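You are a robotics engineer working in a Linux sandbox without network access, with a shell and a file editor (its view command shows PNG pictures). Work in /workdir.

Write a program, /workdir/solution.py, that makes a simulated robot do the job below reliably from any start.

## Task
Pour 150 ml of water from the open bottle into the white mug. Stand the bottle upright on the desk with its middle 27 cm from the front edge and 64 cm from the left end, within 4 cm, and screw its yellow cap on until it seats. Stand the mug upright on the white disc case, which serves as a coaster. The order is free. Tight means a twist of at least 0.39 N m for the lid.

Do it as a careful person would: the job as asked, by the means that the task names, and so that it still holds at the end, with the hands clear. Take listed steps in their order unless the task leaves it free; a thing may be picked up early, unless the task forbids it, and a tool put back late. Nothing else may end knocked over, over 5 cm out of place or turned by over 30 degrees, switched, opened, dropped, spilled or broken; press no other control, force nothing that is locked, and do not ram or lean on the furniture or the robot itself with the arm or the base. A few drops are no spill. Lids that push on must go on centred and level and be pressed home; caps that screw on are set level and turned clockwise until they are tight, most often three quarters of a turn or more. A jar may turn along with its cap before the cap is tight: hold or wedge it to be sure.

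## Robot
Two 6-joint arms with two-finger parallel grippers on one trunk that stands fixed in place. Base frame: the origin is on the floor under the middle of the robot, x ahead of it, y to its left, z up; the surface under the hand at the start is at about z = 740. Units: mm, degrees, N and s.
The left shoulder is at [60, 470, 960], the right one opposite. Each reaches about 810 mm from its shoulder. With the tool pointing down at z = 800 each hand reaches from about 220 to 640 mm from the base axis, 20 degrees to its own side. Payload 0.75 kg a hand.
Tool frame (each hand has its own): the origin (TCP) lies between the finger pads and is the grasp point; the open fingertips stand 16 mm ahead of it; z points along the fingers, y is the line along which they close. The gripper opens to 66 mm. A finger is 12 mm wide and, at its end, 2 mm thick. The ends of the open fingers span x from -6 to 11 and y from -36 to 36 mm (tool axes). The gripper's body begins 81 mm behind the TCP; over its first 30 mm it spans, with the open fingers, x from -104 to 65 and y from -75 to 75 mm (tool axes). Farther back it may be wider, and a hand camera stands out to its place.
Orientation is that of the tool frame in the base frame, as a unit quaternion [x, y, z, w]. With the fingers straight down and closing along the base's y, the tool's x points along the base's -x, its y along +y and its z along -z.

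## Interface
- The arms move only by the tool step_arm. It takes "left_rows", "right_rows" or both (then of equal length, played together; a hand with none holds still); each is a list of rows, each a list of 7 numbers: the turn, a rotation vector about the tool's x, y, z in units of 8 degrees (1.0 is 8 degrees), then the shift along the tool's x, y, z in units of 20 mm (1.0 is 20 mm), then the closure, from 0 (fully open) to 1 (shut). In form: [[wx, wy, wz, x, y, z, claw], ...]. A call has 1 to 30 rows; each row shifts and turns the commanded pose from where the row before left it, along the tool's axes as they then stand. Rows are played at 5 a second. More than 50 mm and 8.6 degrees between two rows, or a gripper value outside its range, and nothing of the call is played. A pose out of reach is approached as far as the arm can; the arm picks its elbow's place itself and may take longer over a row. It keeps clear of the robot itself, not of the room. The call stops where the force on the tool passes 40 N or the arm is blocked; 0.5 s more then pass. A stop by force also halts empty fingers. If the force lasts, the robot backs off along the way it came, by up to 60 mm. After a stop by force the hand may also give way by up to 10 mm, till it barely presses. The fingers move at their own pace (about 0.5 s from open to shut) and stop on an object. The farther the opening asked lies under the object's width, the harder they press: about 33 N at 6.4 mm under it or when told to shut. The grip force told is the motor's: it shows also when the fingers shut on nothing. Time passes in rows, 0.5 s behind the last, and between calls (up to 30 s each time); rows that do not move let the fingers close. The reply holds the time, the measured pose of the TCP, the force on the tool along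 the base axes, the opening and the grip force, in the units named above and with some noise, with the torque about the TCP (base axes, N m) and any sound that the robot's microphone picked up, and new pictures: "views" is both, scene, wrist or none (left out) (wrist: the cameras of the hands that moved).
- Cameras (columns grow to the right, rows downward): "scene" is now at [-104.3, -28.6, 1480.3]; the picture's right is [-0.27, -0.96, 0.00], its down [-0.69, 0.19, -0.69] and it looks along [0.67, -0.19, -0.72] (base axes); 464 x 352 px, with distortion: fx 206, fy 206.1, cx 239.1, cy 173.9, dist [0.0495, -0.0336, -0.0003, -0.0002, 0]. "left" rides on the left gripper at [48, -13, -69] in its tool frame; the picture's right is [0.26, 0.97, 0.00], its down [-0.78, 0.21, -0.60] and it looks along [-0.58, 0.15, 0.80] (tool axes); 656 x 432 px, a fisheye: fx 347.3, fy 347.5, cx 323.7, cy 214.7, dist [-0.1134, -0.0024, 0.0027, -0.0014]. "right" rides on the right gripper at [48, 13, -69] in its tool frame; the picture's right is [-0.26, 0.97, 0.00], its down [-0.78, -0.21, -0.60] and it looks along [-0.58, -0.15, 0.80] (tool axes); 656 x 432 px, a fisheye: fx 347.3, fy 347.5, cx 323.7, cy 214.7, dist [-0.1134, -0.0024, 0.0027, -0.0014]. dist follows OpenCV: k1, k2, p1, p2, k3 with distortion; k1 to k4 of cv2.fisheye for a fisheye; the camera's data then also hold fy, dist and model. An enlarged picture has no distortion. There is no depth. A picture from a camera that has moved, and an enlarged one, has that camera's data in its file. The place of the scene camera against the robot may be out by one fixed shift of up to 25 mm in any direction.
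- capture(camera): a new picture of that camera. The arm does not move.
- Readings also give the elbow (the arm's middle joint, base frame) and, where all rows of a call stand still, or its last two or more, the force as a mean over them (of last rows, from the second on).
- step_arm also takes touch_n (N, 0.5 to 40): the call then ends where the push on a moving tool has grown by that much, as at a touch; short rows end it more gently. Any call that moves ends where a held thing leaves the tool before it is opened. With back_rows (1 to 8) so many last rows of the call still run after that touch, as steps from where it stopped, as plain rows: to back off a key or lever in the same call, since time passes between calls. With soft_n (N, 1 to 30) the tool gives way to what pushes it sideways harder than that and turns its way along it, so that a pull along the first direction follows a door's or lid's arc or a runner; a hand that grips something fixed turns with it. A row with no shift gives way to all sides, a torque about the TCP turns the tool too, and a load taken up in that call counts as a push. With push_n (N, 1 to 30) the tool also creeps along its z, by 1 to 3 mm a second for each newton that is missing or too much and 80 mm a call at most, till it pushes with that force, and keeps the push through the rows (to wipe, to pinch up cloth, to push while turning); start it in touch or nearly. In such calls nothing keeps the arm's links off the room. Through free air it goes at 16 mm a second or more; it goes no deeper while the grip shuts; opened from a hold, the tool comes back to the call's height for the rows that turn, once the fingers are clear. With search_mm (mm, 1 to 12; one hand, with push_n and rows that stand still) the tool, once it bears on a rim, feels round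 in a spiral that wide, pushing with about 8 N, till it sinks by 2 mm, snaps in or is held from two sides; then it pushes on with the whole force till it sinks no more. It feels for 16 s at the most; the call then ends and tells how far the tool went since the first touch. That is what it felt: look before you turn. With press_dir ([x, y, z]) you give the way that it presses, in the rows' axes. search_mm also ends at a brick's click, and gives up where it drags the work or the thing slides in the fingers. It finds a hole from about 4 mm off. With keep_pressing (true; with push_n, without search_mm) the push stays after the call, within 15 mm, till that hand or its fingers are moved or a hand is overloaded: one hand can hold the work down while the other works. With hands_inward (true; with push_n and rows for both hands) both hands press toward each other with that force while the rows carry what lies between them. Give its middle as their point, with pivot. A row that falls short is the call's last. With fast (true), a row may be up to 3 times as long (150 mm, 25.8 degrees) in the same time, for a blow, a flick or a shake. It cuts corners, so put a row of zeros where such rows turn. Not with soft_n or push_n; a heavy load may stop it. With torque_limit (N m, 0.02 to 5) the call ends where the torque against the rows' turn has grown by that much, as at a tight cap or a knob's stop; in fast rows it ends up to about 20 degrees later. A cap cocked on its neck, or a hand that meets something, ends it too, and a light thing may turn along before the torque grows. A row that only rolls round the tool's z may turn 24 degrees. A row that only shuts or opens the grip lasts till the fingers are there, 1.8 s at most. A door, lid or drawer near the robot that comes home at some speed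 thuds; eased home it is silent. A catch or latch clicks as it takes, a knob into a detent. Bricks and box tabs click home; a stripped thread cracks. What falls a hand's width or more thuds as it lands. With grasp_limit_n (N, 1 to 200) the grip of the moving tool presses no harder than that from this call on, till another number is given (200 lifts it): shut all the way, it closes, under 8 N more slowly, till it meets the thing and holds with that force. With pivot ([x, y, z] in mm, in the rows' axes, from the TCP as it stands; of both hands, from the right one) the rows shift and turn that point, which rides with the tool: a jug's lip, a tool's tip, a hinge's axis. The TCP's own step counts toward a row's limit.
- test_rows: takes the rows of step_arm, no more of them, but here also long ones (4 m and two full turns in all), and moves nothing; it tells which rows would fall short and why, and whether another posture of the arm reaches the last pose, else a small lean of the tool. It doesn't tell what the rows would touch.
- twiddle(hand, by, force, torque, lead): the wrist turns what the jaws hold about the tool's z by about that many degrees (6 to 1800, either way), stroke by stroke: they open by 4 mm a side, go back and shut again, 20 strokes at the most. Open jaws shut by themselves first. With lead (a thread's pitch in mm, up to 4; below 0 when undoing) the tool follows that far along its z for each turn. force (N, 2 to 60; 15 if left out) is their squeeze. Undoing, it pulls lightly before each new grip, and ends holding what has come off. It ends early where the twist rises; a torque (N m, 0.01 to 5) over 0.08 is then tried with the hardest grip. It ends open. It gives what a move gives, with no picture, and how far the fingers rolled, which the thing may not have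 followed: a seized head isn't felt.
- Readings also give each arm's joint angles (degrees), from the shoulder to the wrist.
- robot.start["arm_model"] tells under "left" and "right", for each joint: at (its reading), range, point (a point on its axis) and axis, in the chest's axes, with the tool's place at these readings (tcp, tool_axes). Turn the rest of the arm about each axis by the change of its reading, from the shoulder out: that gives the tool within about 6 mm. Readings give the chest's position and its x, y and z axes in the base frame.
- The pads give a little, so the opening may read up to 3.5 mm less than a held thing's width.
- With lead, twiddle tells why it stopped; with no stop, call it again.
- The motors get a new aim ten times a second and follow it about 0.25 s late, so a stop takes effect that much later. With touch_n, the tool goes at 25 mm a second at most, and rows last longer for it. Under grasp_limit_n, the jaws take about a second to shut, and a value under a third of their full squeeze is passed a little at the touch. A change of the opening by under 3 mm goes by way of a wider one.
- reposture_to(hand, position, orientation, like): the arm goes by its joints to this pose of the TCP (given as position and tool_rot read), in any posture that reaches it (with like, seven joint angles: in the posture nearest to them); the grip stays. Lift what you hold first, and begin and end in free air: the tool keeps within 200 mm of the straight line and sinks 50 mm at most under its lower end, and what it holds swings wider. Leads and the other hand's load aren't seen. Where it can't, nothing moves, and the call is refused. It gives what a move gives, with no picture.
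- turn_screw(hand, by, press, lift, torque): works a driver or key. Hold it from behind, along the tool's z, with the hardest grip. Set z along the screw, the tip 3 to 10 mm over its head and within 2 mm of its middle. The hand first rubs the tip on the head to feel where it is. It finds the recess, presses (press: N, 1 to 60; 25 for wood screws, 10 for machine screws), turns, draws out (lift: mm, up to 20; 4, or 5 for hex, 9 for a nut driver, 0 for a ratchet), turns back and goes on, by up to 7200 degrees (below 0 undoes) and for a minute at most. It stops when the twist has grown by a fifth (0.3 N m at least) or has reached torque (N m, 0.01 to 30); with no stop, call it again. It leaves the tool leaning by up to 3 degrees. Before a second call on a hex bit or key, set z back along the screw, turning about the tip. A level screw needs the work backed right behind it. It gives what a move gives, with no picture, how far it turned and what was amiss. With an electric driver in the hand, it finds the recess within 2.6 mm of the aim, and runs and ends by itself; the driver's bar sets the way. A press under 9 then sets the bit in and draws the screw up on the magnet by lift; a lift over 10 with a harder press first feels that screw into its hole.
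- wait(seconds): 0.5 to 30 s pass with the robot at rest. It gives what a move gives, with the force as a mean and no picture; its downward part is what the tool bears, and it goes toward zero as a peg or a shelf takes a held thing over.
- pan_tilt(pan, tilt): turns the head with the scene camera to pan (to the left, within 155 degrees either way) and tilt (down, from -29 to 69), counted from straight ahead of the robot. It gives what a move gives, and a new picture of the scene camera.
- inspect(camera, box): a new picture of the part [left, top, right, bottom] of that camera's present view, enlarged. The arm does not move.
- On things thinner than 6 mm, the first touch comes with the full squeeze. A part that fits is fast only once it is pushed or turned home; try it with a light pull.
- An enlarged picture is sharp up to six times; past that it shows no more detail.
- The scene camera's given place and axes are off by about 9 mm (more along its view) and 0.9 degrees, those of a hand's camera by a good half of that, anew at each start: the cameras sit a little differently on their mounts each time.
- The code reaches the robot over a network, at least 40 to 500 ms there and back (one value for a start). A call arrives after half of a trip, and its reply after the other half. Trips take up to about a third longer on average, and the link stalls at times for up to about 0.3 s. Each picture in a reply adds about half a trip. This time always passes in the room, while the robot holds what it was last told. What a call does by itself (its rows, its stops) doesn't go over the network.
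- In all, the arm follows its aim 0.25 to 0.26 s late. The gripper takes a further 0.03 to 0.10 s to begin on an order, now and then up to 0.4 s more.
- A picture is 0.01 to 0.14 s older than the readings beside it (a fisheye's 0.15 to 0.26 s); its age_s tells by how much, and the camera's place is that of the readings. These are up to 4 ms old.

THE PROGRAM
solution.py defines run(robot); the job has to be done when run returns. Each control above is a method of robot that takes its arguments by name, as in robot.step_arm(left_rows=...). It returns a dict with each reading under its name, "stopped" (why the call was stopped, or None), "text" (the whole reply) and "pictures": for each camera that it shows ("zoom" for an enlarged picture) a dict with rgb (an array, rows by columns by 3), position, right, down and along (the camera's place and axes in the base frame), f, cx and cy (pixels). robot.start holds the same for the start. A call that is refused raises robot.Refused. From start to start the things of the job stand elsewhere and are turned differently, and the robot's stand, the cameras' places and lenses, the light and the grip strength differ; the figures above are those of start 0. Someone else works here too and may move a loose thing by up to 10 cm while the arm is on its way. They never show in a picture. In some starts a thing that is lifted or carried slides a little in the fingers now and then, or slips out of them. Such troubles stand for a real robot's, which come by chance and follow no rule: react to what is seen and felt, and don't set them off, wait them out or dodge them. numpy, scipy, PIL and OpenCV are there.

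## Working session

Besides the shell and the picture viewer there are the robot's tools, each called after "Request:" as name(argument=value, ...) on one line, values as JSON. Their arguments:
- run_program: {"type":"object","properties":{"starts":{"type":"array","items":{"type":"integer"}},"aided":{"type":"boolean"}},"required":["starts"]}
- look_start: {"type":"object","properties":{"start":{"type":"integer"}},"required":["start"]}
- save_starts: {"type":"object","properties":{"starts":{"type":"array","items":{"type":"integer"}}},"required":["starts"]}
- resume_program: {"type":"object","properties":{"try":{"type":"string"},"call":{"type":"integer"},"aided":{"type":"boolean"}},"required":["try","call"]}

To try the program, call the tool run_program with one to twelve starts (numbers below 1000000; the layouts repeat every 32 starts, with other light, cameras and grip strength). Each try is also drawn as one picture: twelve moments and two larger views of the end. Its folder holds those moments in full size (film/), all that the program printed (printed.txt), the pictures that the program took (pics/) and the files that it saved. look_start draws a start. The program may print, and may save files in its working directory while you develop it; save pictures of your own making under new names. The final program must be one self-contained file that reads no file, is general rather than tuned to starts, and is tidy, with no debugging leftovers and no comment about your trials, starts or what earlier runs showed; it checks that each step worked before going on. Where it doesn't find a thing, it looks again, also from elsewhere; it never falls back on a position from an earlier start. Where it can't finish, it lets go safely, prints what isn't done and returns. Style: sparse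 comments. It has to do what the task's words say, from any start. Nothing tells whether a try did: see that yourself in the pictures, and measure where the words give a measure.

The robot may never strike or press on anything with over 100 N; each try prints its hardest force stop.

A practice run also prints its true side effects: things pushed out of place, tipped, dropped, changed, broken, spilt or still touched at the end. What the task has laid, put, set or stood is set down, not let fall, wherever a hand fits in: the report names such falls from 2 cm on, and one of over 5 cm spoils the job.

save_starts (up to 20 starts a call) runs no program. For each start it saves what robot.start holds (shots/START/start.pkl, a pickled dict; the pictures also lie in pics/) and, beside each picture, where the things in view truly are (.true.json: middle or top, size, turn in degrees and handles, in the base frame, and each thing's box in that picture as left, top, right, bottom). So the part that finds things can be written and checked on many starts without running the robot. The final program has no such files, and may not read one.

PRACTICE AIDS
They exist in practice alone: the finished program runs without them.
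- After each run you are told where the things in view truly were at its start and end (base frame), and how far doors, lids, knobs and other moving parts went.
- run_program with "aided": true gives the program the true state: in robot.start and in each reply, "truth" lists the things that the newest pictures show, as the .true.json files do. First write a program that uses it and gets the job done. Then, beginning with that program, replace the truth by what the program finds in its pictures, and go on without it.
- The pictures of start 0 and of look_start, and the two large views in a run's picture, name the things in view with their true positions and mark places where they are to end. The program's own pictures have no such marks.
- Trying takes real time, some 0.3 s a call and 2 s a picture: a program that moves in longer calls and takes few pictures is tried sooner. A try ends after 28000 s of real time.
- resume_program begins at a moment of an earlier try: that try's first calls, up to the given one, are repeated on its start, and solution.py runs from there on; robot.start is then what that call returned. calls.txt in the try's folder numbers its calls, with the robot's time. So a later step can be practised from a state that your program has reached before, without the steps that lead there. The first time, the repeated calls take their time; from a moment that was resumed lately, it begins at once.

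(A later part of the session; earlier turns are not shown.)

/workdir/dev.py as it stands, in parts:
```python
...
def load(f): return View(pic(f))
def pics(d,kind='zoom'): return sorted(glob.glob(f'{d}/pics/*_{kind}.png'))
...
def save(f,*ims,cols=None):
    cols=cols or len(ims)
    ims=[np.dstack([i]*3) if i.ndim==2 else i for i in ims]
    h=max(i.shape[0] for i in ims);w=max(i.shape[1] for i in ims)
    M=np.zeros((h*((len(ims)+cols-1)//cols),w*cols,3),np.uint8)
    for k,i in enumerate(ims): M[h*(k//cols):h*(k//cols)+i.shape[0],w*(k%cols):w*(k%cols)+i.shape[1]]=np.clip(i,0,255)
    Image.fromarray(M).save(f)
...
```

```bash
cd /workdir; cat dev.py t7.py t13.py t14.py summ.py; python3 summ.py | head -40; ls runs; nproc
```

```text
import json,glob,os,pickle
exec(open('/workdir/lib0.py').read()+open('/workdir/vis.py').read()+open('/workdir/per.py').read())
from PIL import Image
np.set_printoptions(precision=2,suppress=True,linewidth=200)
def pic(f):
    j=json.load(open(f[:-4]+'.json')); j['rgb']=np.array(Image.open(f).convert('RGB')); return j
def load(f): return View(pic(f))
def pics(d,kind='zoom'): return sorted(glob.glob(f'{d}/pics/*_{kind}.png'))
def truth(d): return {t['name']:t for t in json.load(open(d+'/truth.json'))}
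def recs(d): return [json.loads(l) for l in open(d+'/rec.txt')]
def grab(img,uv):
    uv=np.asarray(uv,np.float32)
    return cv2.remap(img,uv[...,0],uv[...,1],cv2.INTER_LINEAR)
def save(f,*ims,cols=None):
    cols=cols or len(ims)
    ims=[np.dstack([i]*3) if i.ndim==2 else i for i in ims]
    h=max(i.shape[0] for i in ims);w=max(i.shape[1] for i in ims)
    M=np.zeros((h*((len(ims)+cols-1)//cols),w*cols,3),np.uint8)
    for k,i in enumerate(ims): M[h*(k//cols):h*(k//cols)+i.shape[0],w*(k%cols):w*(k%cols)+i.shape[1]]=np.clip(i,0,255)
    Image.fromarray(M).save(f)
def dots(img,uv,c=(255,0,0)):
    for u in np.asarray(uv).reshape(-1,2):
        if np.all(np.abs(u)<5000): cv2.circle(img,tuple(int(round(x*16)) for x in u),8,c,-1,cv2.LINE_AA,4)

def draw(v,shape,pose,im=None,c=(255,0,0)):
    if im is None: im=np.clip(v.rgb*(150/np.percentile(v.rgb,80)),0,255).astype(np.uint8)
    dots(im,outline(v,shape,pose)[1],c); return im
def kept(d,n):
    k=pickle.load(open(f'{d}/v{n:03d}.pkl','rb'))
    v=View(dict(position=k['p'],right=k['R'][:,0],down=k['R'][:,1],along=k['R'][:,2],f=k['K'][0,0],fy=k['K'][1,1],cx=k['K'][0,2],cy=k['K'][1,2],model=k['model'],dist=k['dist'],rgb=cv2.imdecode(k['png'],1)))
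    v.side=k['side']
    if k['tool']: v.tool=Pose(*k['tool'][:2]); v.width=k['tool'][2]
    return v
from dev import *
import sys
d=sys.argv[1]; cols=int(sys.argv[2]); sc=float(sys.argv[3])
ims=[]
for n in sys.argv[4:]:
    v=kept('runs/'+d,int(n)); im=np.clip(v.rgb*(170/np.percentile(v.rgb,85)),0,255).astype(np.uint8)
    im=cv2.resize(im,None,fx=sc,fy=sc,interpolation=cv2.INTER_AREA); cv2.putText(im,n,(4,16),0,.5,(255,0,0),1); ims.append(im)
save('pics/m.png',*ims,cols=cols)
from dev import *
import time
ims=[]
for s in [0,1,3,6,7,9,13,21]:
    d=f'runs/005_start{s}'; z=pics(d); V=[load(f) for f in z];T=truth(d);t=time.time()
    S=np.c_[grid((240,2.5),(300,2.5))];S=np.c_[S,0*S[:,0]]
    F={};E={}
    for name,shape,nm,k in (('rim',rim_shape,'mug',2),('bot',bottle_shape,'water bottle',1)):
        p=best(V[0],shape,Pose([450,-50,740]),S,2.5)
        c=np.array(T[nm]['centre'])
        if nm=='mug': c=c-19*along(T[nm]['yaw'])
        F[name]=f=fit([V[k]],mug_shape if nm=='mug' else shape,p,(20,20,20,.5,.5,0)); E[name]=f.p-[*c[:2],740]
    zd=(F['rim'].p[2]+F['bot'].p[2])/2
    C=np.array(T['sealed white disc case']['centre']); G=C+[-150,-120,-5]
    l=find_edge(V[4],np.array([420,520,zd]),np.array([0,-1.,0]),130); f=find_edge(V[5],np.array([130,-1050,zd]),np.array([1.,0,0]),220)
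    g=np.linalg.solve([f.R[:2,0],-l.R[:2,1]],[f.R[:,0]@f.p+270,-l.R[:,1]@l.p+640])
    g2=np.array([f.p[0]+270,l.p[1]-640])
    t=time.time();c=find_case(V[0],np.array([520,-20,zd]),200); c2=fit([V[3]],case_shape,c,(10,10,5,.5,.5,3)); t=time.time()-t
    y,sc=find_handle(V[2],F['rim'])
    print(s,'mug',E['rim'].round(),round(F['rim'].score,2),'bot',E['bot'].round(),'edge',round(l.score,2),round(f.score,2),rotvec(l.R)[2].round(1),rotvec(f.R)[2].round(1),'goal',(g-G[:2]-E['bot'][:2]).round(),(g2-G[:2]-E['bot'][:2]).round(),(g2-G[:2]).round(),'case',round(c.score,2),round(c2.score,2),(c2.p-C+5*UP).round(),round(t,1),'handle',y,T['mug']['yaw']%360,sc.max().round(2),np.median(sc).round(2))
    ims.append(draw(V[2],handle_shape,Pose(F['rim'].p,turn(UP,T['mug']['yaw'])))[60:300,110:350])
save('pics/m.png',*[cv2.resize(i,None,fx=1.4,fy=1.4) for i in ims],cols=4)
from dev import *
yaws=np.arange(0,360,4)
def rep(v,f,yaw):
    sc=handle_scores(v,f,yaws); far=np.abs((yaws-yaw+180)%360-180)>25
    return f'handle {yaws[sc.argmax()]} true {yaw%360} {sc[~far].max():.2f}/{sc[far].max():.2f}'
for s in [0,1,3,6,7,9,13,21]:
    d=f'runs/005_start{s}'; z=pics(d); V=[load(f) for f in z];T=truth(d)
    S=np.c_[grid((240,2.5),(300,2.5))];S=np.c_[S,0*S[:,0]]
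    f=fit([V[2]],mug_shape,best(V[0],rim_shape,Pose([450,-50,740]),S,2.5),(20,20,20,.5,.5,0))
    c=find_case(V[0],np.array([520,-20,f.p[2]-4]),200)
    print(s,rep(V[2],f,T['mug']['yaw']),'case',round(c.score,2),(c.p-T['sealed white disc case']['centre']).round())
for d,n,g,y in (('runs/011_start2',28,[554.5,17.5,749],171),('runs/009_start2',10,[386.5,69.7,740.7],162),('runs/009_start1',10,[456.7,12.4,746.8],88)):
    v=kept(d,n); f=fit([v],mug_shape,Pose(g)); print(f.p,f.up*57.3,round(f.score,2),rep(v,f,y))
d='runs/011_start2'
for k,th in enumerate(range(76,94,2)):
    o=f'{th} '
    for n in ((3+3*k,5+3*k,4+3*k) if th<92 else (28,27)):
        v=kept(d,n)
        f=fit([v],mug_shape,Pose([556,14,745])) if v.side else fit([v],mug_shape,Pose([548,36,745]),(10,10,10,.5,.5,0))
        z,sc=waterline(v,f); o+=f'| {v.side} {z:.1f} {sc:.2f} fit {f.score:.2f} {(f.up[:2]*57.3).round(1)} z{f.p[2]:.1f}'
    print(o)
import json,pickle,glob
import numpy as np
for s in range(32):
    d=pickle.load(open(f'shots/{s}/start.pkl','rb'))
    T={}
    for c in ['scene','left','right']:
        for t in json.load(open(f'shots/{s}/pics/000_{c}.true.json'))['things']:
            T[t['name']]=t
    o=f'{s:2d} '
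    off=np.array(T['sealed white disc case']['centre'])-[540,0,745]
    o+=f'off {off[:2]} '
    for n in ['water bottle','mug','lid']:
        t=T.get(n)
        if t: o+=f"{n[:3]} {[int(x) for x in t['centre']-off][:2]} {t.get('yaw','')} | "
    m=T['mug']; a=np.radians(m['yaw']); c=np.array(m['centre'][:2])-19*np.array([np.cos(a),np.sin(a)])
    o+=f" body {(c-off[:2]).round()} dist {np.linalg.norm(c-T['water bottle']['centre'][:2]):.0f} case {T['sealed white disc case']['yaw']}"
    print(o,set(T)-set(['water bottle','mug','sealed white disc case','lid','keyboard','sponge','left desk end']), round(d['pictures']['scene']['f']), round(d['pictures']['left']['f']))
 0 off [0. 0.] wat [433, -159] 131.0 | mug [398, 68] 169.0 | lid [310, -200] -90.0 |  body [417.  64.] dist 224 case -90.0 set() 206 347
 1 off [ 50. -50.] wat [405, -44] -3.0 | mug [402, 76] 88.0 | lid [310, -200] -90.0 |  body [401.  57.] dist 101 case -90.0 set() 213 347
 2 off [0. 0.] wat [468, -143] 125.0 | mug [366, 63] 162.0 | lid [310, -200] -90.0 |  body [384.  57.] dist 217 case -90.0 set() 219 347
 3 off [ 50. -50.] wat [498, -132] 15.0 | mug [394, 71] 166.0 | lid [310, -200] -90.0 |  body [412.  66.] dist 216 case -90.0 set() 207 347
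 4 off [0. 0.] wat [391, -63] 32.0 | mug [376, 63] -109.0 | lid [310, -200] -90.0 |  body [382.  81.] dist 144 case -90.0 set() 221 347
 5 off [ 0. 50.] wat [408, -51] 90.0 | mug [375, 84] -85.0 | lid [310, -200] -90.0 |  body [373. 103.] dist 158 case -90.0 set() 210 347
 6 off [ 0. 50.] wat [394, -31] 153.0 | mug [394, 86] 95.0 | lid [310, -200] -90.0 |  body [396.  67.] dist 98 case -90.0 set() 216 347
 7 off [ 0. 50.] wat [454, -153] -57.0 | mug [388, 46] 177.0 | lid [310, -200] -90.0 |  body [407.  45.] dist 204 case -90.0 set() 224 347
 8 off [0. 0.] wat [403, -174] -180.0 | mug [400, 60] -108.0 | lid [310, -200] -90.0 |  body [406.  78.] dist 252 case -90.0 {'black headphones'} 218 347
 9 off [  0. -50.] wat [389, -44] 139.0 | mug [392, 83] 180.0 | lid [310, -200] -90.0 |  body [411.  83.] dist 129 case -90.0 set() 244 347
10 off [ 0. 50.] wat [404, -32] 87.0 | mug [399, 96] -82.0 | lid [310, -200] -90.0 |  body [396. 115.] dist 147 case -90.0 set() 220 347
11 off [0. 0.] wat [450, -131] 50.0 | mug [373, 52] -142.0 | lid [310, -200] -90.0 |  body [388.  64.] dist 204 case -90.0 set() 232 347
12 off [0. 0.] wat [404, -54] -55.0 | mug [381, 71] -67.0 | lid [310, -200] -90.0 |  body [374.  88.] dist 146 case -90.0 set() 242 347
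13 off [0. 0.] wat [420, -29] 150.0 | mug [404, 76] -178.0 | lid [310, -200] -90.0 |  body [423.  77.] dist 106 case -90.0 set() 220 347
14 off [  0. -50.] wat [406, -34] -22.0 | mug [414, 83] -95.0 | lid [310, -200] -90.0 |  body [416. 102.] dist 136 case -90.0 set() 223 347
15 off [0. 0.] wat [448, -121] 95.0 | mug [366, 98] 175.0 | lid [310, -200] -90.0 |  body [385.  96.] dist 226 case -90.0 set() 229 347
16 off [0. 0.] wat [464, -158] 46.0 | mug [384, 104] -17.0 | lid [310, -200] -90.0 |  body [366. 110.] dist 285 case -90.0 set() 205 347
17 off [0. 0.] wat [411, -39] 111.0 | mug [401, 102] -2.0 | lid [310, -200] -90.0 |  body [382. 103.] dist 145 case -90.0 set() 232 347
18 off [0. 0.] wat [430, -170] -60.0 | mug [393, 30] 176.0 | lid [310, -200] -90.0 |  body [412.  29.] dist 199 case -90.0 {'snack bar', 'black headphones'} 237 347
19 off [0. 0.] wat [387, -59] -74.0 | mug [378, 87] 142.0 | lid [310, -200] -90.0 |  body [393.  75.] dist 134 case -90.0 set() 242 347
20 off [ 0. 50.] wat [453, -149] -79.0 | mug [386, 81] 151.0 | lid [310, -200] -90.0 |  body [403.  72.] dist 226 case -90.0 set() 239 347
21 off [  0. -50.] wat [387, -30] -120.0 | mug [368, 70] 179.0 | lid [310, -200] -90.0 |  body [387.  70.] dist 100 case -90.0 set() 221 347
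22 off [0. 0.] wat [447, -133] 79.0 | mug [403, 20] 116.0 | lid [310, -200] -90.0 |  body [411.   3.] dist 141 case -90.0 set() 211 347
23 off [0. 0.] wat [490, -133] 83.0 | mug [389, 89] -159.0 | lid [310, -200] -90.0 |  body [407.  96.] dist 243 case -90.0 set() 245 347
24 off [0. 0.] wat [415, -47] 134.0 | mug [425, 87] -90.0 | lid [310, -200] -90.0 |  body [425. 106.] dist 153 case -90.0 set() 233 347
25 off [  0. -50.] wat [458, -133] 52.0 | mug [394, 63] -31.0 | lid [310, -200] -90.0 |  body [378.  73.] dist 221 case -90.0 {'black headphones'} 216 347
26 off [  0. -50.] wat [451, -132] 133.0 | mug [396, 55] 6.0 | lid [310, -200] -90.0 |  body [377.  53.] dist 199 case -90.0 set() 235 347
27 off [ 50. -50.] wat [411, -37] -56.0 | mug [425, 87] -90.0 | lid [310, -200] -90.0 |  body [425. 106.] dist 144 case -90.0 set() 213 347
28 off [  0. -50.] wat [427, -73] -95.0 | mug [376, 65] -163.0 | lid [310, -200] -90.0 |  body [394.  71.] dist 147 case -90.0 set() 211 347
29 off [ 0. 50.] wat [497, -143] 21.0 | mug [391, 30] -66.0 | lid [310, -200] -90.0 |  body [383.  47.] dist 222 case -90.0 set() 212 347
30 off [0. 0.] wat [419, -46] 26.0 | mug [398, 86] -77.0 | lid [310, -200] -90.0 |  body [394. 105.] dist 153 case -90.0 set() 205 347
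31 off [  0. -50.] wat [404, -45] 90.0 | mug [363, 59] -154.0 | lid [310, -200] -90.0 |  body [380.  67.] dist 115 case -90.0 set() 218 347
003_start0
004_start0
005_start0
005_start1
005_start13
005_start21
005_start3
005_start6
005_start7
005_start9
006_start2
006_start4
006_start7
007_start1
007_start10
007_start2
007_start5
007_start8
007_start9
008_start2
008_start4
009_start1
009_start2
010_start2
011_start2
012_start2
013_start2
014_start2
015_start2
2
```

View /workdir/start0/pics/000_scene.png

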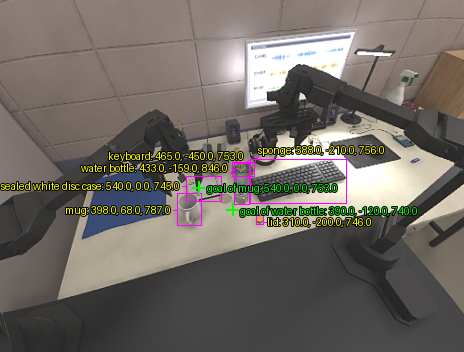

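```bash
cd /workdir; python3 - <<'E'
from dev import *
z=pics('runs/005_start3'); print(z)
V=[load(f) for f in z]
save('pics/m.png',*[v.rgb for v in V],cols=3)
for v in V: print(v.rgb.shape,v.K[0,0],v.p,v.R[:,2])
import pickle
d=pickle.load(open('shots/0/start.pkl','rb'))
print(d.keys()); print(d['arm_model']['left']); print(d['arm_model']['right']); print({k:v for k,v in d['pictures']['scene'].items() if k!='rgb'})
E
```

```text
['runs/005_start3/pics/007_zoom.png', 'runs/005_start3/pics/008_zoom.png', 'runs/005_start3/pics/009_zoom.png', 'runs/005_start3/pics/010_zoom.png', 'runs/005_start3/pics/011_zoom.png', 'runs/005_start3/pics/013_zoom.png']
(354, 464, 3) 562.5 [-105.7   -5.4 1473.3] [ 0.64 -0.03 -0.77]
(354, 464, 3) 1040.3 [-105.7   -5.4 1473.3] [ 0.64 -0.03 -0.77]
(354, 464, 3) 1245.1 [-105.7   -5.4 1473.3] [ 0.64 -0.03 -0.77]
(354, 464, 3) 1245.1 [-105.7   -5.4 1473.3] [ 0.64 -0.03 -0.77]
(354, 464, 3) 518.1 [-105.7   -5.4 1473.3] [ 0.64 -0.03 -0.77]
(354, 464, 3) 624.4 [-167.9 -107.1 1492.1] [ 0.26 -0.72 -0.64]
dict_keys(['stopped', 'text', 'time_s', 'left_position', 'left_tool_rot', 'left_ft_force', 'left_ft_torque', 'left_width', 'left_finger_force', 'left_joint angles', 'left_elbow', 'right_position', 'right_tool_rot', 'right_ft_force', 'right_ft_torque', 'right_width', 'right_finger_force', 'right_joint angles', 'right_elbow', 'chest position', 'chest axes', 'head pan, tilt', 'pictures', 'arm_model'])
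{'at': [62.04, 28.03, 0.0, 50.27, 0.08, 102.49, 61.97], 'range': [[-175.0, 175.0], [-104.0, 70.0], [0.0, 0.0], [2.0, 178.0], [-175.0, 175.0], [-105.0, 126.0], [-175.0, 175.0]], 'point': [[60.0, 470.0, -48.1], [60.0, 470.0, 0.0], [60.0, 470.0, 0.0], [150.7, 299.1, 236.8], [242.6, 126.1, 277.4], [288.5, 39.6, 297.7], [287.7, 40.8, 193.0]], 'axis': [[0.0, 0.0, -1.0], [0.8833, 0.4689, 0.0], [0.0, 0.0, 0.0], [0.8833, 0.4689, 0.0], [-0.4591, 0.8649, -0.2029], [0.8834, 0.4686, -0.0013], [0.0076, -0.0116, 0.9999]], 'slides': [False, False, False, False, False, False, False], 'tcp': [287.0, 41.9, 98.0], 'tool_axes': [[-1.0, 0.0006, 0.0068], [0.0007, 0.9999, 0.0116], [-0.0068, 0.0116, -0.9999]]}
{'at': [37.86, -3.82, 0.0, 86.29, 0.07, 98.09, 37.77], 'range': [[-175.0, 175.0], [-104.0, 70.0], [0.0, 0.0], [2.0, 178.0], [-175.0, 175.0], [-105.0, 126.0], [-175.0, 175.0]], 'point': [[60.0, -470.0, -48.0], [60.0, -470.0, 0.0], [60.0, -470.0, 0.0], [91.1, -445.8, 303.3], [247.7, -324.1, 329.5], [325.9, -263.3, 342.6], [325.1, -263.8, 237.9]], 'axis': [[0.0, 0.0, 1.0], [-0.6137, 0.7896, 0.0], [0.0, 0.0, 0.0], [-0.6137, 0.7896, 0.0], [0.7827, 0.6084, 0.1311], [-0.6138, 0.7895, 0.0013], [-0.0084, -0.005, -1.0]], 'slides': [False, False, False, False, False, False, False], 'tcp': [324.3, -264.3, 142.9], 'tool_axes': [[-1.0, -0.0009, 0.0077], [-0.001, 1.0, -0.005], [-0.0077, -0.005, -1.0]]}
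{'position': array([-104.3,  -28.6, 1480.3]), 'right': array([-0.27, -0.96,  0.  ]), 'down': array([-0.69,  0.19, -0.69]), 'along': array([ 0.67, -0.19, -0.72]), 'f': 206.0, 'cx': 239.1, 'cy': 173.9, 'fy': 206.1, 'dist': array([ 0.05, -0.03, -0.  , -0.  ,  0.  ]), 'model': 'radial', 'age_s': 0.07}
```

View /workdir/pics/m.png

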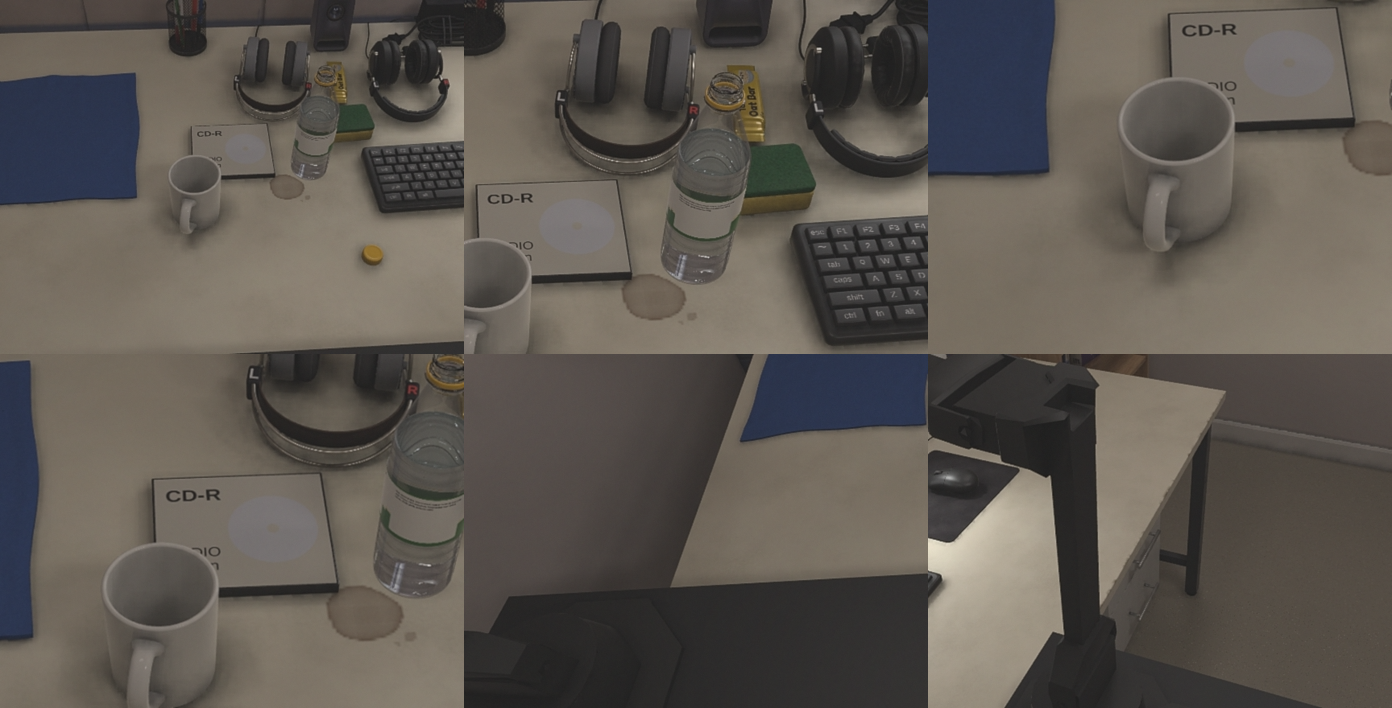

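```bash
cd /workdir; python3 t7.py 011_start2 3 0.9 2 3 4 5 16 17 | tail -3; cut -c1-230 runs/011_start2/log.txt | head -34
```

```text
left t 150.7 goal [ 580.  130. 1010.] err [-28.2   6.9   3.3] [-2.6 -3.4 -1. ] F [-0.4  0.2 -0.3] q [ 34.  52.  16.   1. 100.  -2.] w 43.9 
  view 1 left
right t 153.3 goal [ 391.  -126.6  871.4] err [ -1.   -1.5 -14.3] [-1.2  1.  -0. ] F [  5.6   6.6 -20.4] q [ 46.  30. 135.  -2. -62.  -0.] w 58.9 
right t 157.0 goal [400.  20. 875.] err [-1.  -2.6  0. ] [-0.5 -0.1 -0.3] F [ -8.3 -10.6   3.7] q [ 55.  38. 108.   1. -46.  -1.] w 58.9 
right t 159.9 goal [431.9 111.8 869.5] err [ 0.7 -4.5 -4.4] [-0.5  0.1 -0.2] F [ -9.2 -16.3   3.4] q [ 60.  51.  81.  19. -33. -14.] w 58.9 
  view 2 None
right t 167.8 goal [459.3  88.9 859.8] err [ 0.8 -1.  -0.8] [-1.  -0.4  0.2] F [-3.2 -4.9  3.8] q [ 52.  54.  81. -11. -42.  79.] w 58.9 
right t 170.9 goal [458.2  89.8 864. ] err [ 1.5 -1.8 -4.6] [-1.2 -0.4  0.1] F [2.1 2.5 0.2] q [ 52.  54.  81. -11. -43.  83.] w 58.9 
  view 3 left
right t 173.1 goal [458.2  89.8 864. ] err [ 0.3 -1.4 -5. ] [-0.8  0.3 -0.1] F [-0.9 -3.  -1. ] q [ 52.  54.  81. -11. -43.  84.] w 58.9 
right t 174.6 goal [458.2  89.8 864. ] err [-0.9 -0.4 -4. ] [-0.5  0.6 -0.1] F [-2.3 -4.5 -0.6] q [ 53.  54.  81. -10. -43.  84.] w 58.9 
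right t 176.2 goal [458.2  89.8 864. ] err [-0.9  0.2 -3.1] [-0.4  0.3  0. ] F [-3.2 -5.9 -1.1] q [ 53.  54.  81. -10. -43.  84.] w 58.9 
right t 177.8 goal [458.2  89.8 864. ] err [-0.9  0.4 -2.8] [-0.2  0.2  0.1] F [-2.7 -3.2 -3.7] q [ 53.  54.  81. -10. -43.  84.] w 58.9 
76 , tilt: [-0.1, 48.0]
   TRUE water bottle [458.0, 88.0, 864.0] [64.0, 64.0, 213.0] 121.0 76 [806.0, 922.0]
  view 4 None
  view 5 left
right t 185.6 goal [457.8  90.2 866.1] err [-0.6  0.4 -2.6] [-0.3 -0.1 -0. ] F [ 1.2  1.6 -4.1] q [ 53.  54.  81. -10. -44.  85.] w 58.9 
  view 6 left
78 , tilt: [-0.1, 48.0]
   TRUE water bottle [458.0, 88.0, 866.0] [64.0, 64.0, 213.0] 119.0 78 [810.0, 921.0]
  view 7 None
  view 8 left
right t 194.2 goal [457.5  90.4 868.3] err [-0.3  0.3 -2.9] [-0.2 -0.2 -0. ] F [ 0.9  0.5 -3.7] q [ 53.  54.  81. -10. -44.  87.] w 58.9 
  view 9 left
80 , tilt: [-0.1, 48.0]
   TRUE water bottle [458.0, 89.0, 867.0] [64.0, 64.0, 213.0] 115.0 80 [816.0, 919.0]
  view 10 None
  view 11 left
right t 203.1 goal [457.3  90.6 870.4] err [ 0.   0.4 -3.5] [-0.2 -0.  -0.1] F [ 3.3  3.4 -6.1] q [ 53.  54.  81. -10. -44.  89.] w 58.9 
  view 12 left
right t 205.3 goal [457.3  90.6 870.4] err [-0.3  0.2 -4.1] [-0.1  0.1 -0.1] F [ 7.4 10.2 -9.4] q [ 53.  54.  81. -10. -45.  89.] w 58.7 
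right t 206.8 goal [457.3  90.6 870.4] err [-0.6  0.  -4.5] [-0.1  0.2 -0.1] F [  7.8  11.6 -12.6] q [ 53.  54.  81. -10. -45.  89.] w 58.7 
right t 208.4 goal [457.3  90.6 870.4] err [-0.6 -0.2 -5.4] [-0.4  0.5 -0. ] F [  9.9  13.  -15.9] q [ 53.  54.  81. -10. -44.  90.] w 58.7 
```

View /workdir/pics/m.png

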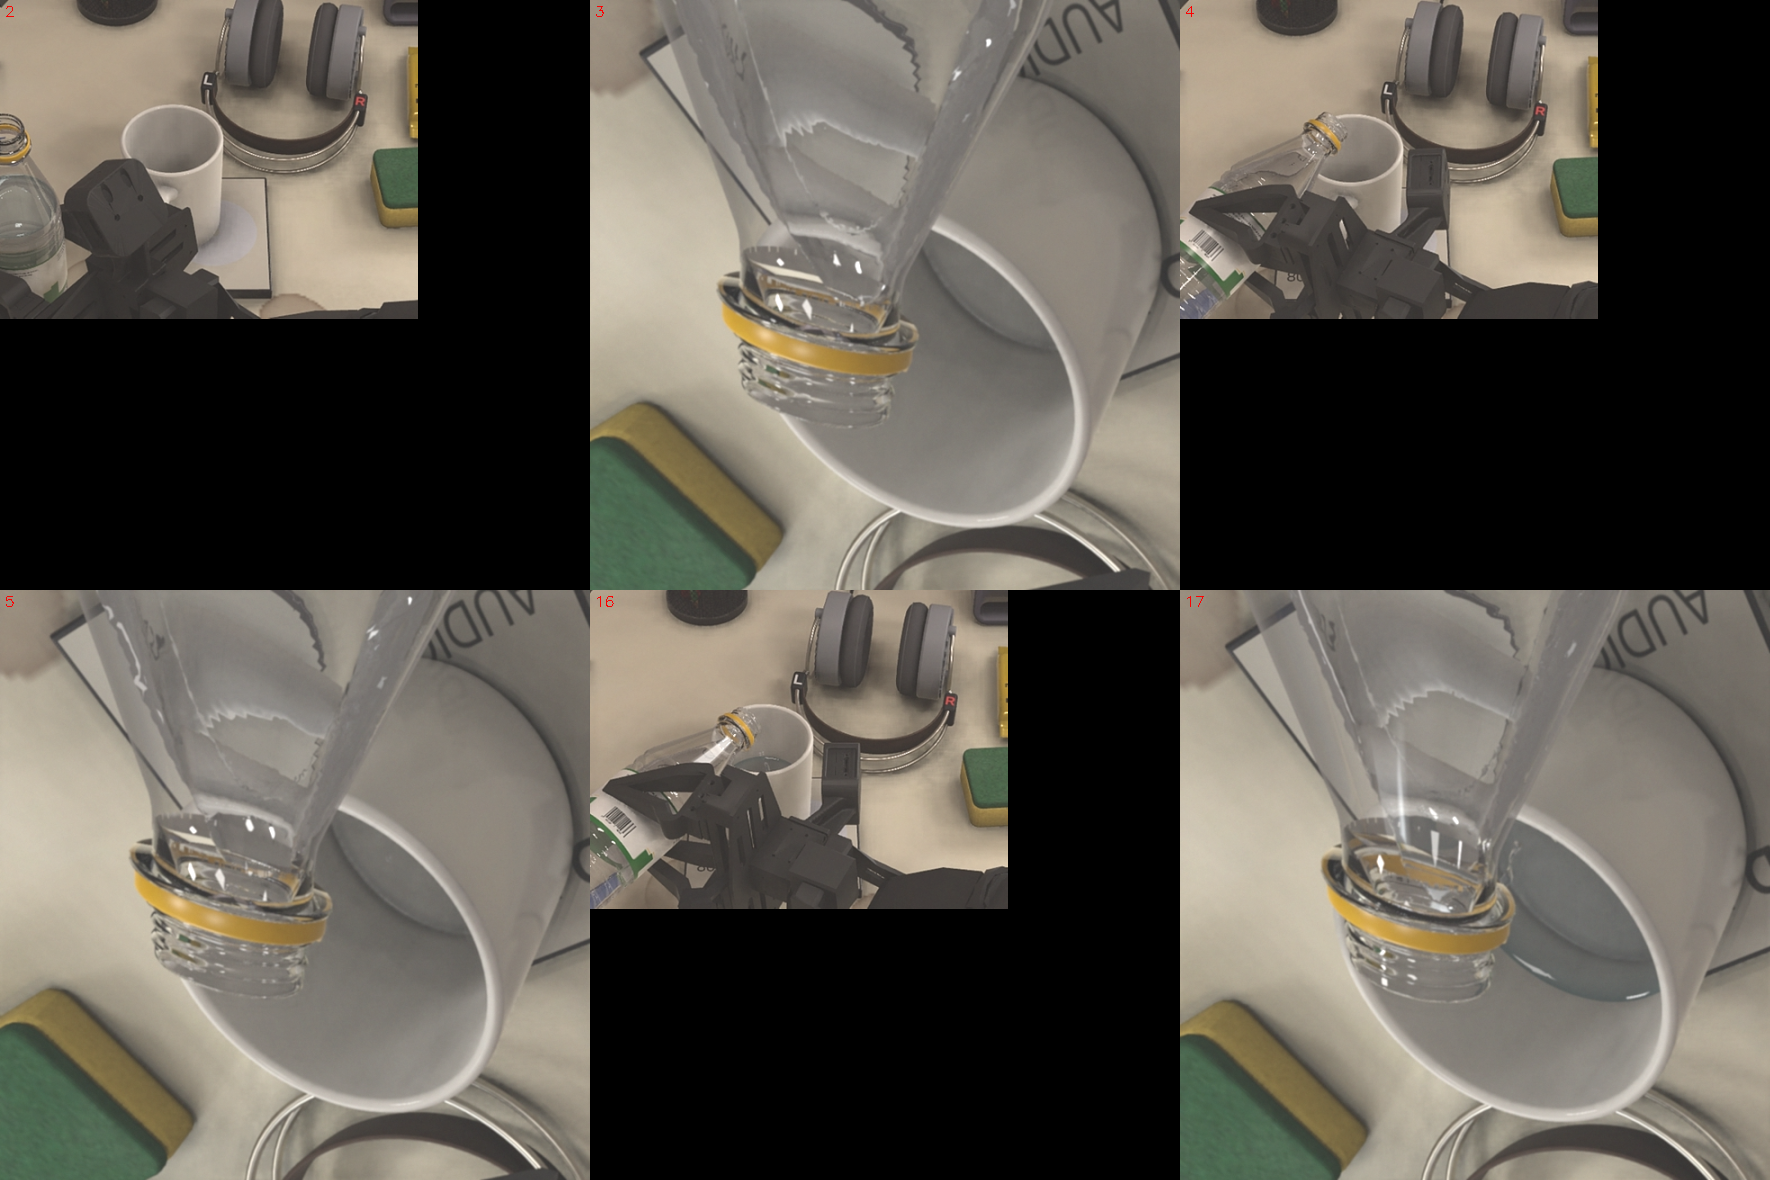

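```bash
cd /workdir; ls runs/014_start2/film | head -20; python3 - <<'E'
from dev import *
import glob
f=sorted(glob.glob('runs/014_start2/film/*.png'))
print(Image.open(f[0]).size)
import pickle
for s in range(0,32,3):
    d=pickle.load(open(f'shots/{s}/start.pkl','rb')); print(np.round(d['left_position']),np.round(d['right_position']),d['head pan, tilt'])
save('pics/m.png',*[np.array(Image.open(f[i]).convert('RGB')) for i in (4,6,8,10)],cols=2)
E
grep -n -v "^  view" runs/014_start2/log.txt | tail -n +62 | cut -c1-260 | head -60
```

```text
00_296s.png
01_312s.png
02_329s.png
03_346s.png
04_366s.png
05_387s.png
06_407s.png
07_429s.png
08_452s.png
09_489s.png
10_522s.png
11_524s.png
(640, 400)
[ 287.   42. 1058.] [ 324. -264. 1103.] [-15.5, 46.1]
[ 288.   33. 1080.] [ 388. -303. 1083.] [-21.7, 55.3]
[ 305.  182. 1087.] [ 323. -144. 1059.] [3.4, 61.4]
[ 285.   56. 1059.] [ 304. -182. 1113.] [0.2, 50.7]
[ 284.   63. 1098.] [ 323. -143. 1059.] [-19.1, 52.3]
[ 282.   71. 1058.] [ 294. -198. 1140.] [-13.1, 50.1]
[ 286.   51. 1058.] [ 431. -324. 1060.] [-5.5, 49.4]
[ 284.   58. 1058.] [ 298. -193. 1112.] [-7.1, 52.8]
[ 268.  112. 1117.] [ 308. -176. 1059.] [3.0, 42.9]
[ 278.   83. 1058.] [ 305. -180. 1109.] [-15.9, 37.4]
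[ 281.   75. 1091.] [ 261. -127. 1082.] [-20.3, 48.6]
71:cap [ 311.1 -202.9  736.8] [-0.2  1.7 57.3] 0.73 [-0.6  0.3 34.9]
72:right t 399.7 goal [ 311.1 -202.9  755.8] err [-0.9 -0.   0.5] [-0.   0.3  0.2] F [ 0.3  1.5 11.3] q [ 47.  27. 117.   0.  36.  91.] w 48.0 
73:right t 401.3 goal [ 311.1 -202.9  755.8] err [-0.7 -0.   0.5] [-0.2  0.1 -0.2] F [-3.7 -3.5 13.6] q [ 47.  27. 117.  -0.  36.  92.] w 48.4 
75:cap [ 312.  -202.8  736.9] [-0.2  0.3 57.3] 0.67 [-0.7  1.1 19.4]
77:right t 406.7 goal [ 311.1 -202.9  755.8] err [-1.7 -1.   0.5] [-0.3  0.1 -0. ] F [-4.5 -3.3 16.9] q [ 47.  27. 117.  -0.  36.  92.] w 30.8 
79:cap [ 309.7 -204.9  736.9] [ 0.6  0.5 57.3] 0.58 [-0.5 -0.4 19.2]
80:   TRUE lid [308.0, -202.0, 747.0] [32.0, 32.0, 13.0] -91.0 0 [740.0, 753.0]
81:right t 410.1 goal [ 311.1 -202.9  815.8] err [ -5.9  -6.7 -16.2] [-1.7  1.3 -0.2] F [ -1.    0.2 -10.4] q [ 47.  21. 117.  -0.  45.  92.] w 30.3 
83:cap [ 305.4 -210.7  780.9] [ 0.5  0.2 57.3] 0.64 [-0.4 -0.2 19. ]
84:   TRUE lid [304.0, -208.0, 790.0] [32.0, 32.0, 13.0] -91.0 2 [783.0, 797.0]
85:right t 414.6 goal [ 311.1 -202.9 1015.8] err [ -0.6  -1.4 -16.3] [-1.7  1.7 -0.1] F [ 1.8  3.  -7.2] q [47.  4. 97.  0. 82. 92.] w 30.3 
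86:right t 419.4 goal [ 425. -103. 1000.] err [-2.2 -0.1 -7.1] [-0.5  0.7 -0.2] F [-17.3 -16.9  -7.1] q [45. 35. 52.  0. 95.  0.] w 30.3 
87:right t 420.9 goal [ 425. -103. 1000.] err [ 0.6  0.6 -1.7] [-0.4  0.3  0.2] F [-18.1 -17.1  -8. ] q [45. 35. 50. -0. 96. -0.] w 30.3 
89:   TRUE water bottle [423.0, -97.0, 847.0] [64.0, 64.0, 213.0] 133.0 0 [740.0, 953.0]
90:   TRUE lid [425.0, -103.0, 988.0] [32.0, 32.0, 13.0] -2.0 2 [981.0, 995.0]
95:cap [ 426.3 -102.5  979.3] [ 1.2 -0.3 57.3] 0.66 [-0.3 -0.3 19.1]
97:neck [421.9 -97.7 943.7] 0.66 [-0.7  6.3 41.7]
98:right t 428.9 goal [421.4 -97.8 995.8] err [ 2.5 -1.   1.4] [-0.4  0.2  0.3] F [2.5 3.  5.5] q [46. 35. 50. -0. 96.  0.] w 30.5 
99:right t 430.7 goal [421.4 -97.8 995.8] err [ 0.7  0.4 -6. ] [-0.3  0.5 -0.1] F [8.5 7.8 5.2] q [46. 35. 51.  0. 94.  1.] w 30.5 
100:right t 432.2 goal [421.4 -97.8 995.8] err [-0.8 -0.3 -7.2] [-0.6  0.8 -0.1] F [7.7 6.6 2. ] q [46. 35. 51.  0. 94.  1.] w 30.5 
101:right t 433.8 goal [421.4 -97.8 995.8] err [ 0.8  0.6 -1.6] [-0.4  0.2 -0.1] F [-8.  -9.1 -6.4] q [46. 35. 50. -0. 95.  1.] w 30.5 
102:right t 435.4 goal [421.4 -97.8 995.8] err [ 0.6  1.5 -2.2] [-0.2  0.2  0. ] F [14.3 15.4  5.6] q [46. 35. 50.  0. 95.  1.] w 30.5 
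103:right t 436.9 goal [421.4 -97.8 995.8] err [ 0.   0.9 -3.6] [-0.4  0.3  0. ] F [15.5 16.1  4.3] q [46. 35. 51.  0. 95.  1.] w 30.5 
104:right t 438.5 goal [421.4 -97.8 995.8] err [-0.1  0.7 -3.4] [-0.4  0.3  0. ] F [19.4 20.1  5.4] q [46. 35. 51.  0. 95.  1.] w 30.5 
105:right t 440.1 goal [421.4 -97.8 995.8] err [-0.7  0.1 -2.7] [-0.4  0.3 -0.1] F [ 5.3  5.6 -4.1] q [46. 35. 51.  0. 95.  1.] w 30.5 
107:neck [421.8 -97.  943.2] 0.69 [-1.4 -0.7 36.9]
108:   TRUE water bottle [423.0, -97.0, 847.0] [64.0, 64.0, 213.0] 133.0 0 [740.0, 953.0]
109:   TRUE lid [420.0, -98.0, 983.0] [32.0, 32.0, 13.0] -2.0 2 [976.0, 990.0]
110:right t 443.0 goal [421.3 -97.  983.3] err [-0.6 -1.1 -1.8] [-0.   0.1 -0.1] F [19.4 20.9  5.2] q [46. 34. 54.  0. 92.  1.] w 30.5 
111:right t 444.5 goal [421.3 -97.  983.3] err [-0.6 -1.3 -1.3] [-0.   0.1 -0.1] F [ 0.  -0.4 -7.4] q [46. 34. 54.  0. 92.  1.] w 30.5 
112:right t 446.1 goal [421.3 -97.  983.3] err [ 0.4 -0.4  4.3] [ 0.2 -0.2 -0.1] F [-4.5 -5.1 -8.1] q [46. 34. 53.  0. 92.  1.] w 30.5 
113:right t 447.6 goal [421.3 -97.  983.3] err [ 0.4 -0.4  4.7] [ 0.2 -0.3  0. ] F [ 1.7  0.3 -2.4] q [46. 34. 53.  0. 92.  1.] w 30.5 
114:right t 449.2 goal [421.3 -97.  983.3] err [ 0.7 -0.2  2.7] [ 0.4 -0.3  0. ] F [11.7 12.2  3.8] q [46. 34. 54.  0. 92.  1.] w 30.5 
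115:right t 450.7 goal [421.3 -97.  983.3] err [-0.  -0.4  2.3] [ 0.2 -0.2  0.1] F [-4.5 -6.  -4.6] q [46. 34. 54.  0. 92.  1.] w 30.5 
116:right t 452.3 goal [421.3 -97.  983.3] err [-0.2 -0.2  2.6] [ 0.2 -0.2  0.1] F [-5.5 -7.1 -4. ] q [46. 34. 54.  0. 92.  1.] w 30.5 
117:right t 453.8 goal [421.3 -97.  983.3] err [-0.4  0.2  2.4] [ 0.2 -0.3  0. ] F [3.7 3.4 2.8] q [46. 34. 54.  0. 92.  1.] w 30.5 
119:neck [422.2 -97.1 942.7] 0.63 [-0.1 -1.3 29.7]
120:   TRUE water bottle [423.0, -97.0, 847.0] [64.0, 64.0, 213.0] 133.0 0 [740.0, 953.0]
121:   TRUE lid [421.0, -97.0, 976.0] [32.0, 32.0, 13.0] -2.0 1 [969.0, 983.0]
122:right t 456.5 goal [421.7 -97.1 977.8] err [-0.5  0.7  1.4] [ 0.2 -0.3  0.2] F [8.7 8.2 5.9] q [46. 34. 55.  0. 90.  1.] w 30.5 
123:right t 458.1 goal [421.7 -97.1 977.8] err [-0.5  0.7  1.2] [ 0.2 -0.3  0.2] F [1.6 1.7 1.8] q [46. 34. 55.  0. 90.  1.] w 30.5 
124:right t 459.6 goal [421.7 -97.1 977.8] err [-0.9  0.2  2.1] [ 0.2 -0.2 -0.1] F [6.1 5.2 4.7] q [46. 34. 55.  0. 91.  1.] w 30.5 
125:right t 461.2 goal [421.7 -97.1 977.8] err [-1.2 -0.3  1.8] [ 0.  -0.1 -0.1] F [-14.9 -13.7  -5.9] q [46. 34. 55.  0. 91.  1.] w 30.5 
126:right t 462.9 goal [421.7 -97.1 977.8] err [-0.3 -0.3  2. ] [ 0.  -0.1 -0.2] F [-16.3 -16.5  -5.5] q [46. 34. 54.  0. 91.  1.] w 30.5 
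127:right t 464.5 goal [421.7 -97.1 977.8] err [-0.1 -0.3  1.9] [ 0.  -0.1 -0.2] F [-4.8 -4.8  0.8] q [46. 34. 54.  0. 91.  1.] w 30.5 
128:right t 466.1 goal [421.7 -97.1 977.8] err [0.5 0.2 0.3] [ 0.2 -0.2  0.2] F [-6.8 -7.2  0.9] q [46. 35. 54.  0. 91.  1.] w 30.5 
129:   TRUE water bottle [423.0, -97.0, 847.0] [64.0, 64.0, 213.0] 133.0 0 [740.0, 953.0]
130:   TRUE lid [422.0, -97.0, 968.0] [32.0, 32.0, 13.0] -2.0 1 [961.0, 975.0]
131:right t 469.5 goal [421.7 -97.1 977.8] err [ 1.1  1.  -8.8] [ 0.4 -0.3  0.2] F [3.3 3.9 9.4] q [46. 35. 56.  0. 89.  1.] w 30.5 
133:   TRUE water bottle [423.0, -97.0, 846.0] [64.0, 64.0, 213.0] 133.0 0 [740.0, 953.0]
134:   TRUE lid [422.0, -96.0, 959.0] [32.0, 32.0, 13.0] -2.0 1 [952.0, 966.0]
136:right t 488.5 goal [421.7 -97.1 977.8] err [  0.2  -0.1 -16.4] [ 1.4 -1.5  0.2] F [-2.8 -6.2  7.3] q [46. 33. 61. -0. 84.  1.] w 30.4 the right tool went since the first touch: [-1.4, -1.5, -1.4]
138:   TRUE water bottle [422.0, -97.0, 847.0] [64.0, 64.0, 213.0] 133.0 0 [740.0, 953.0]
139:   TRUE lid [421.0, -97.0, 953.0] [32.0, 32.0, 13.0] -5.0 0 [946.0, 960.0]
141:twiddle 521.5 [427.9 -95.3 958.1] 30.5 fingers rolled: 184.0 | strokes: 5 | stopped: the arm has no room for the strokes
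143:   TRUE water bottle [426.0, -95.0, 847.0] [64.0, 64.0, 213.0] 133.0 1 [740.0, 954.0]
144:   TRUE lid [428.0, -95.0, 951.0] [32.0, 32.0, 13.0] 170.0 1 [944.0, 958.0]
```

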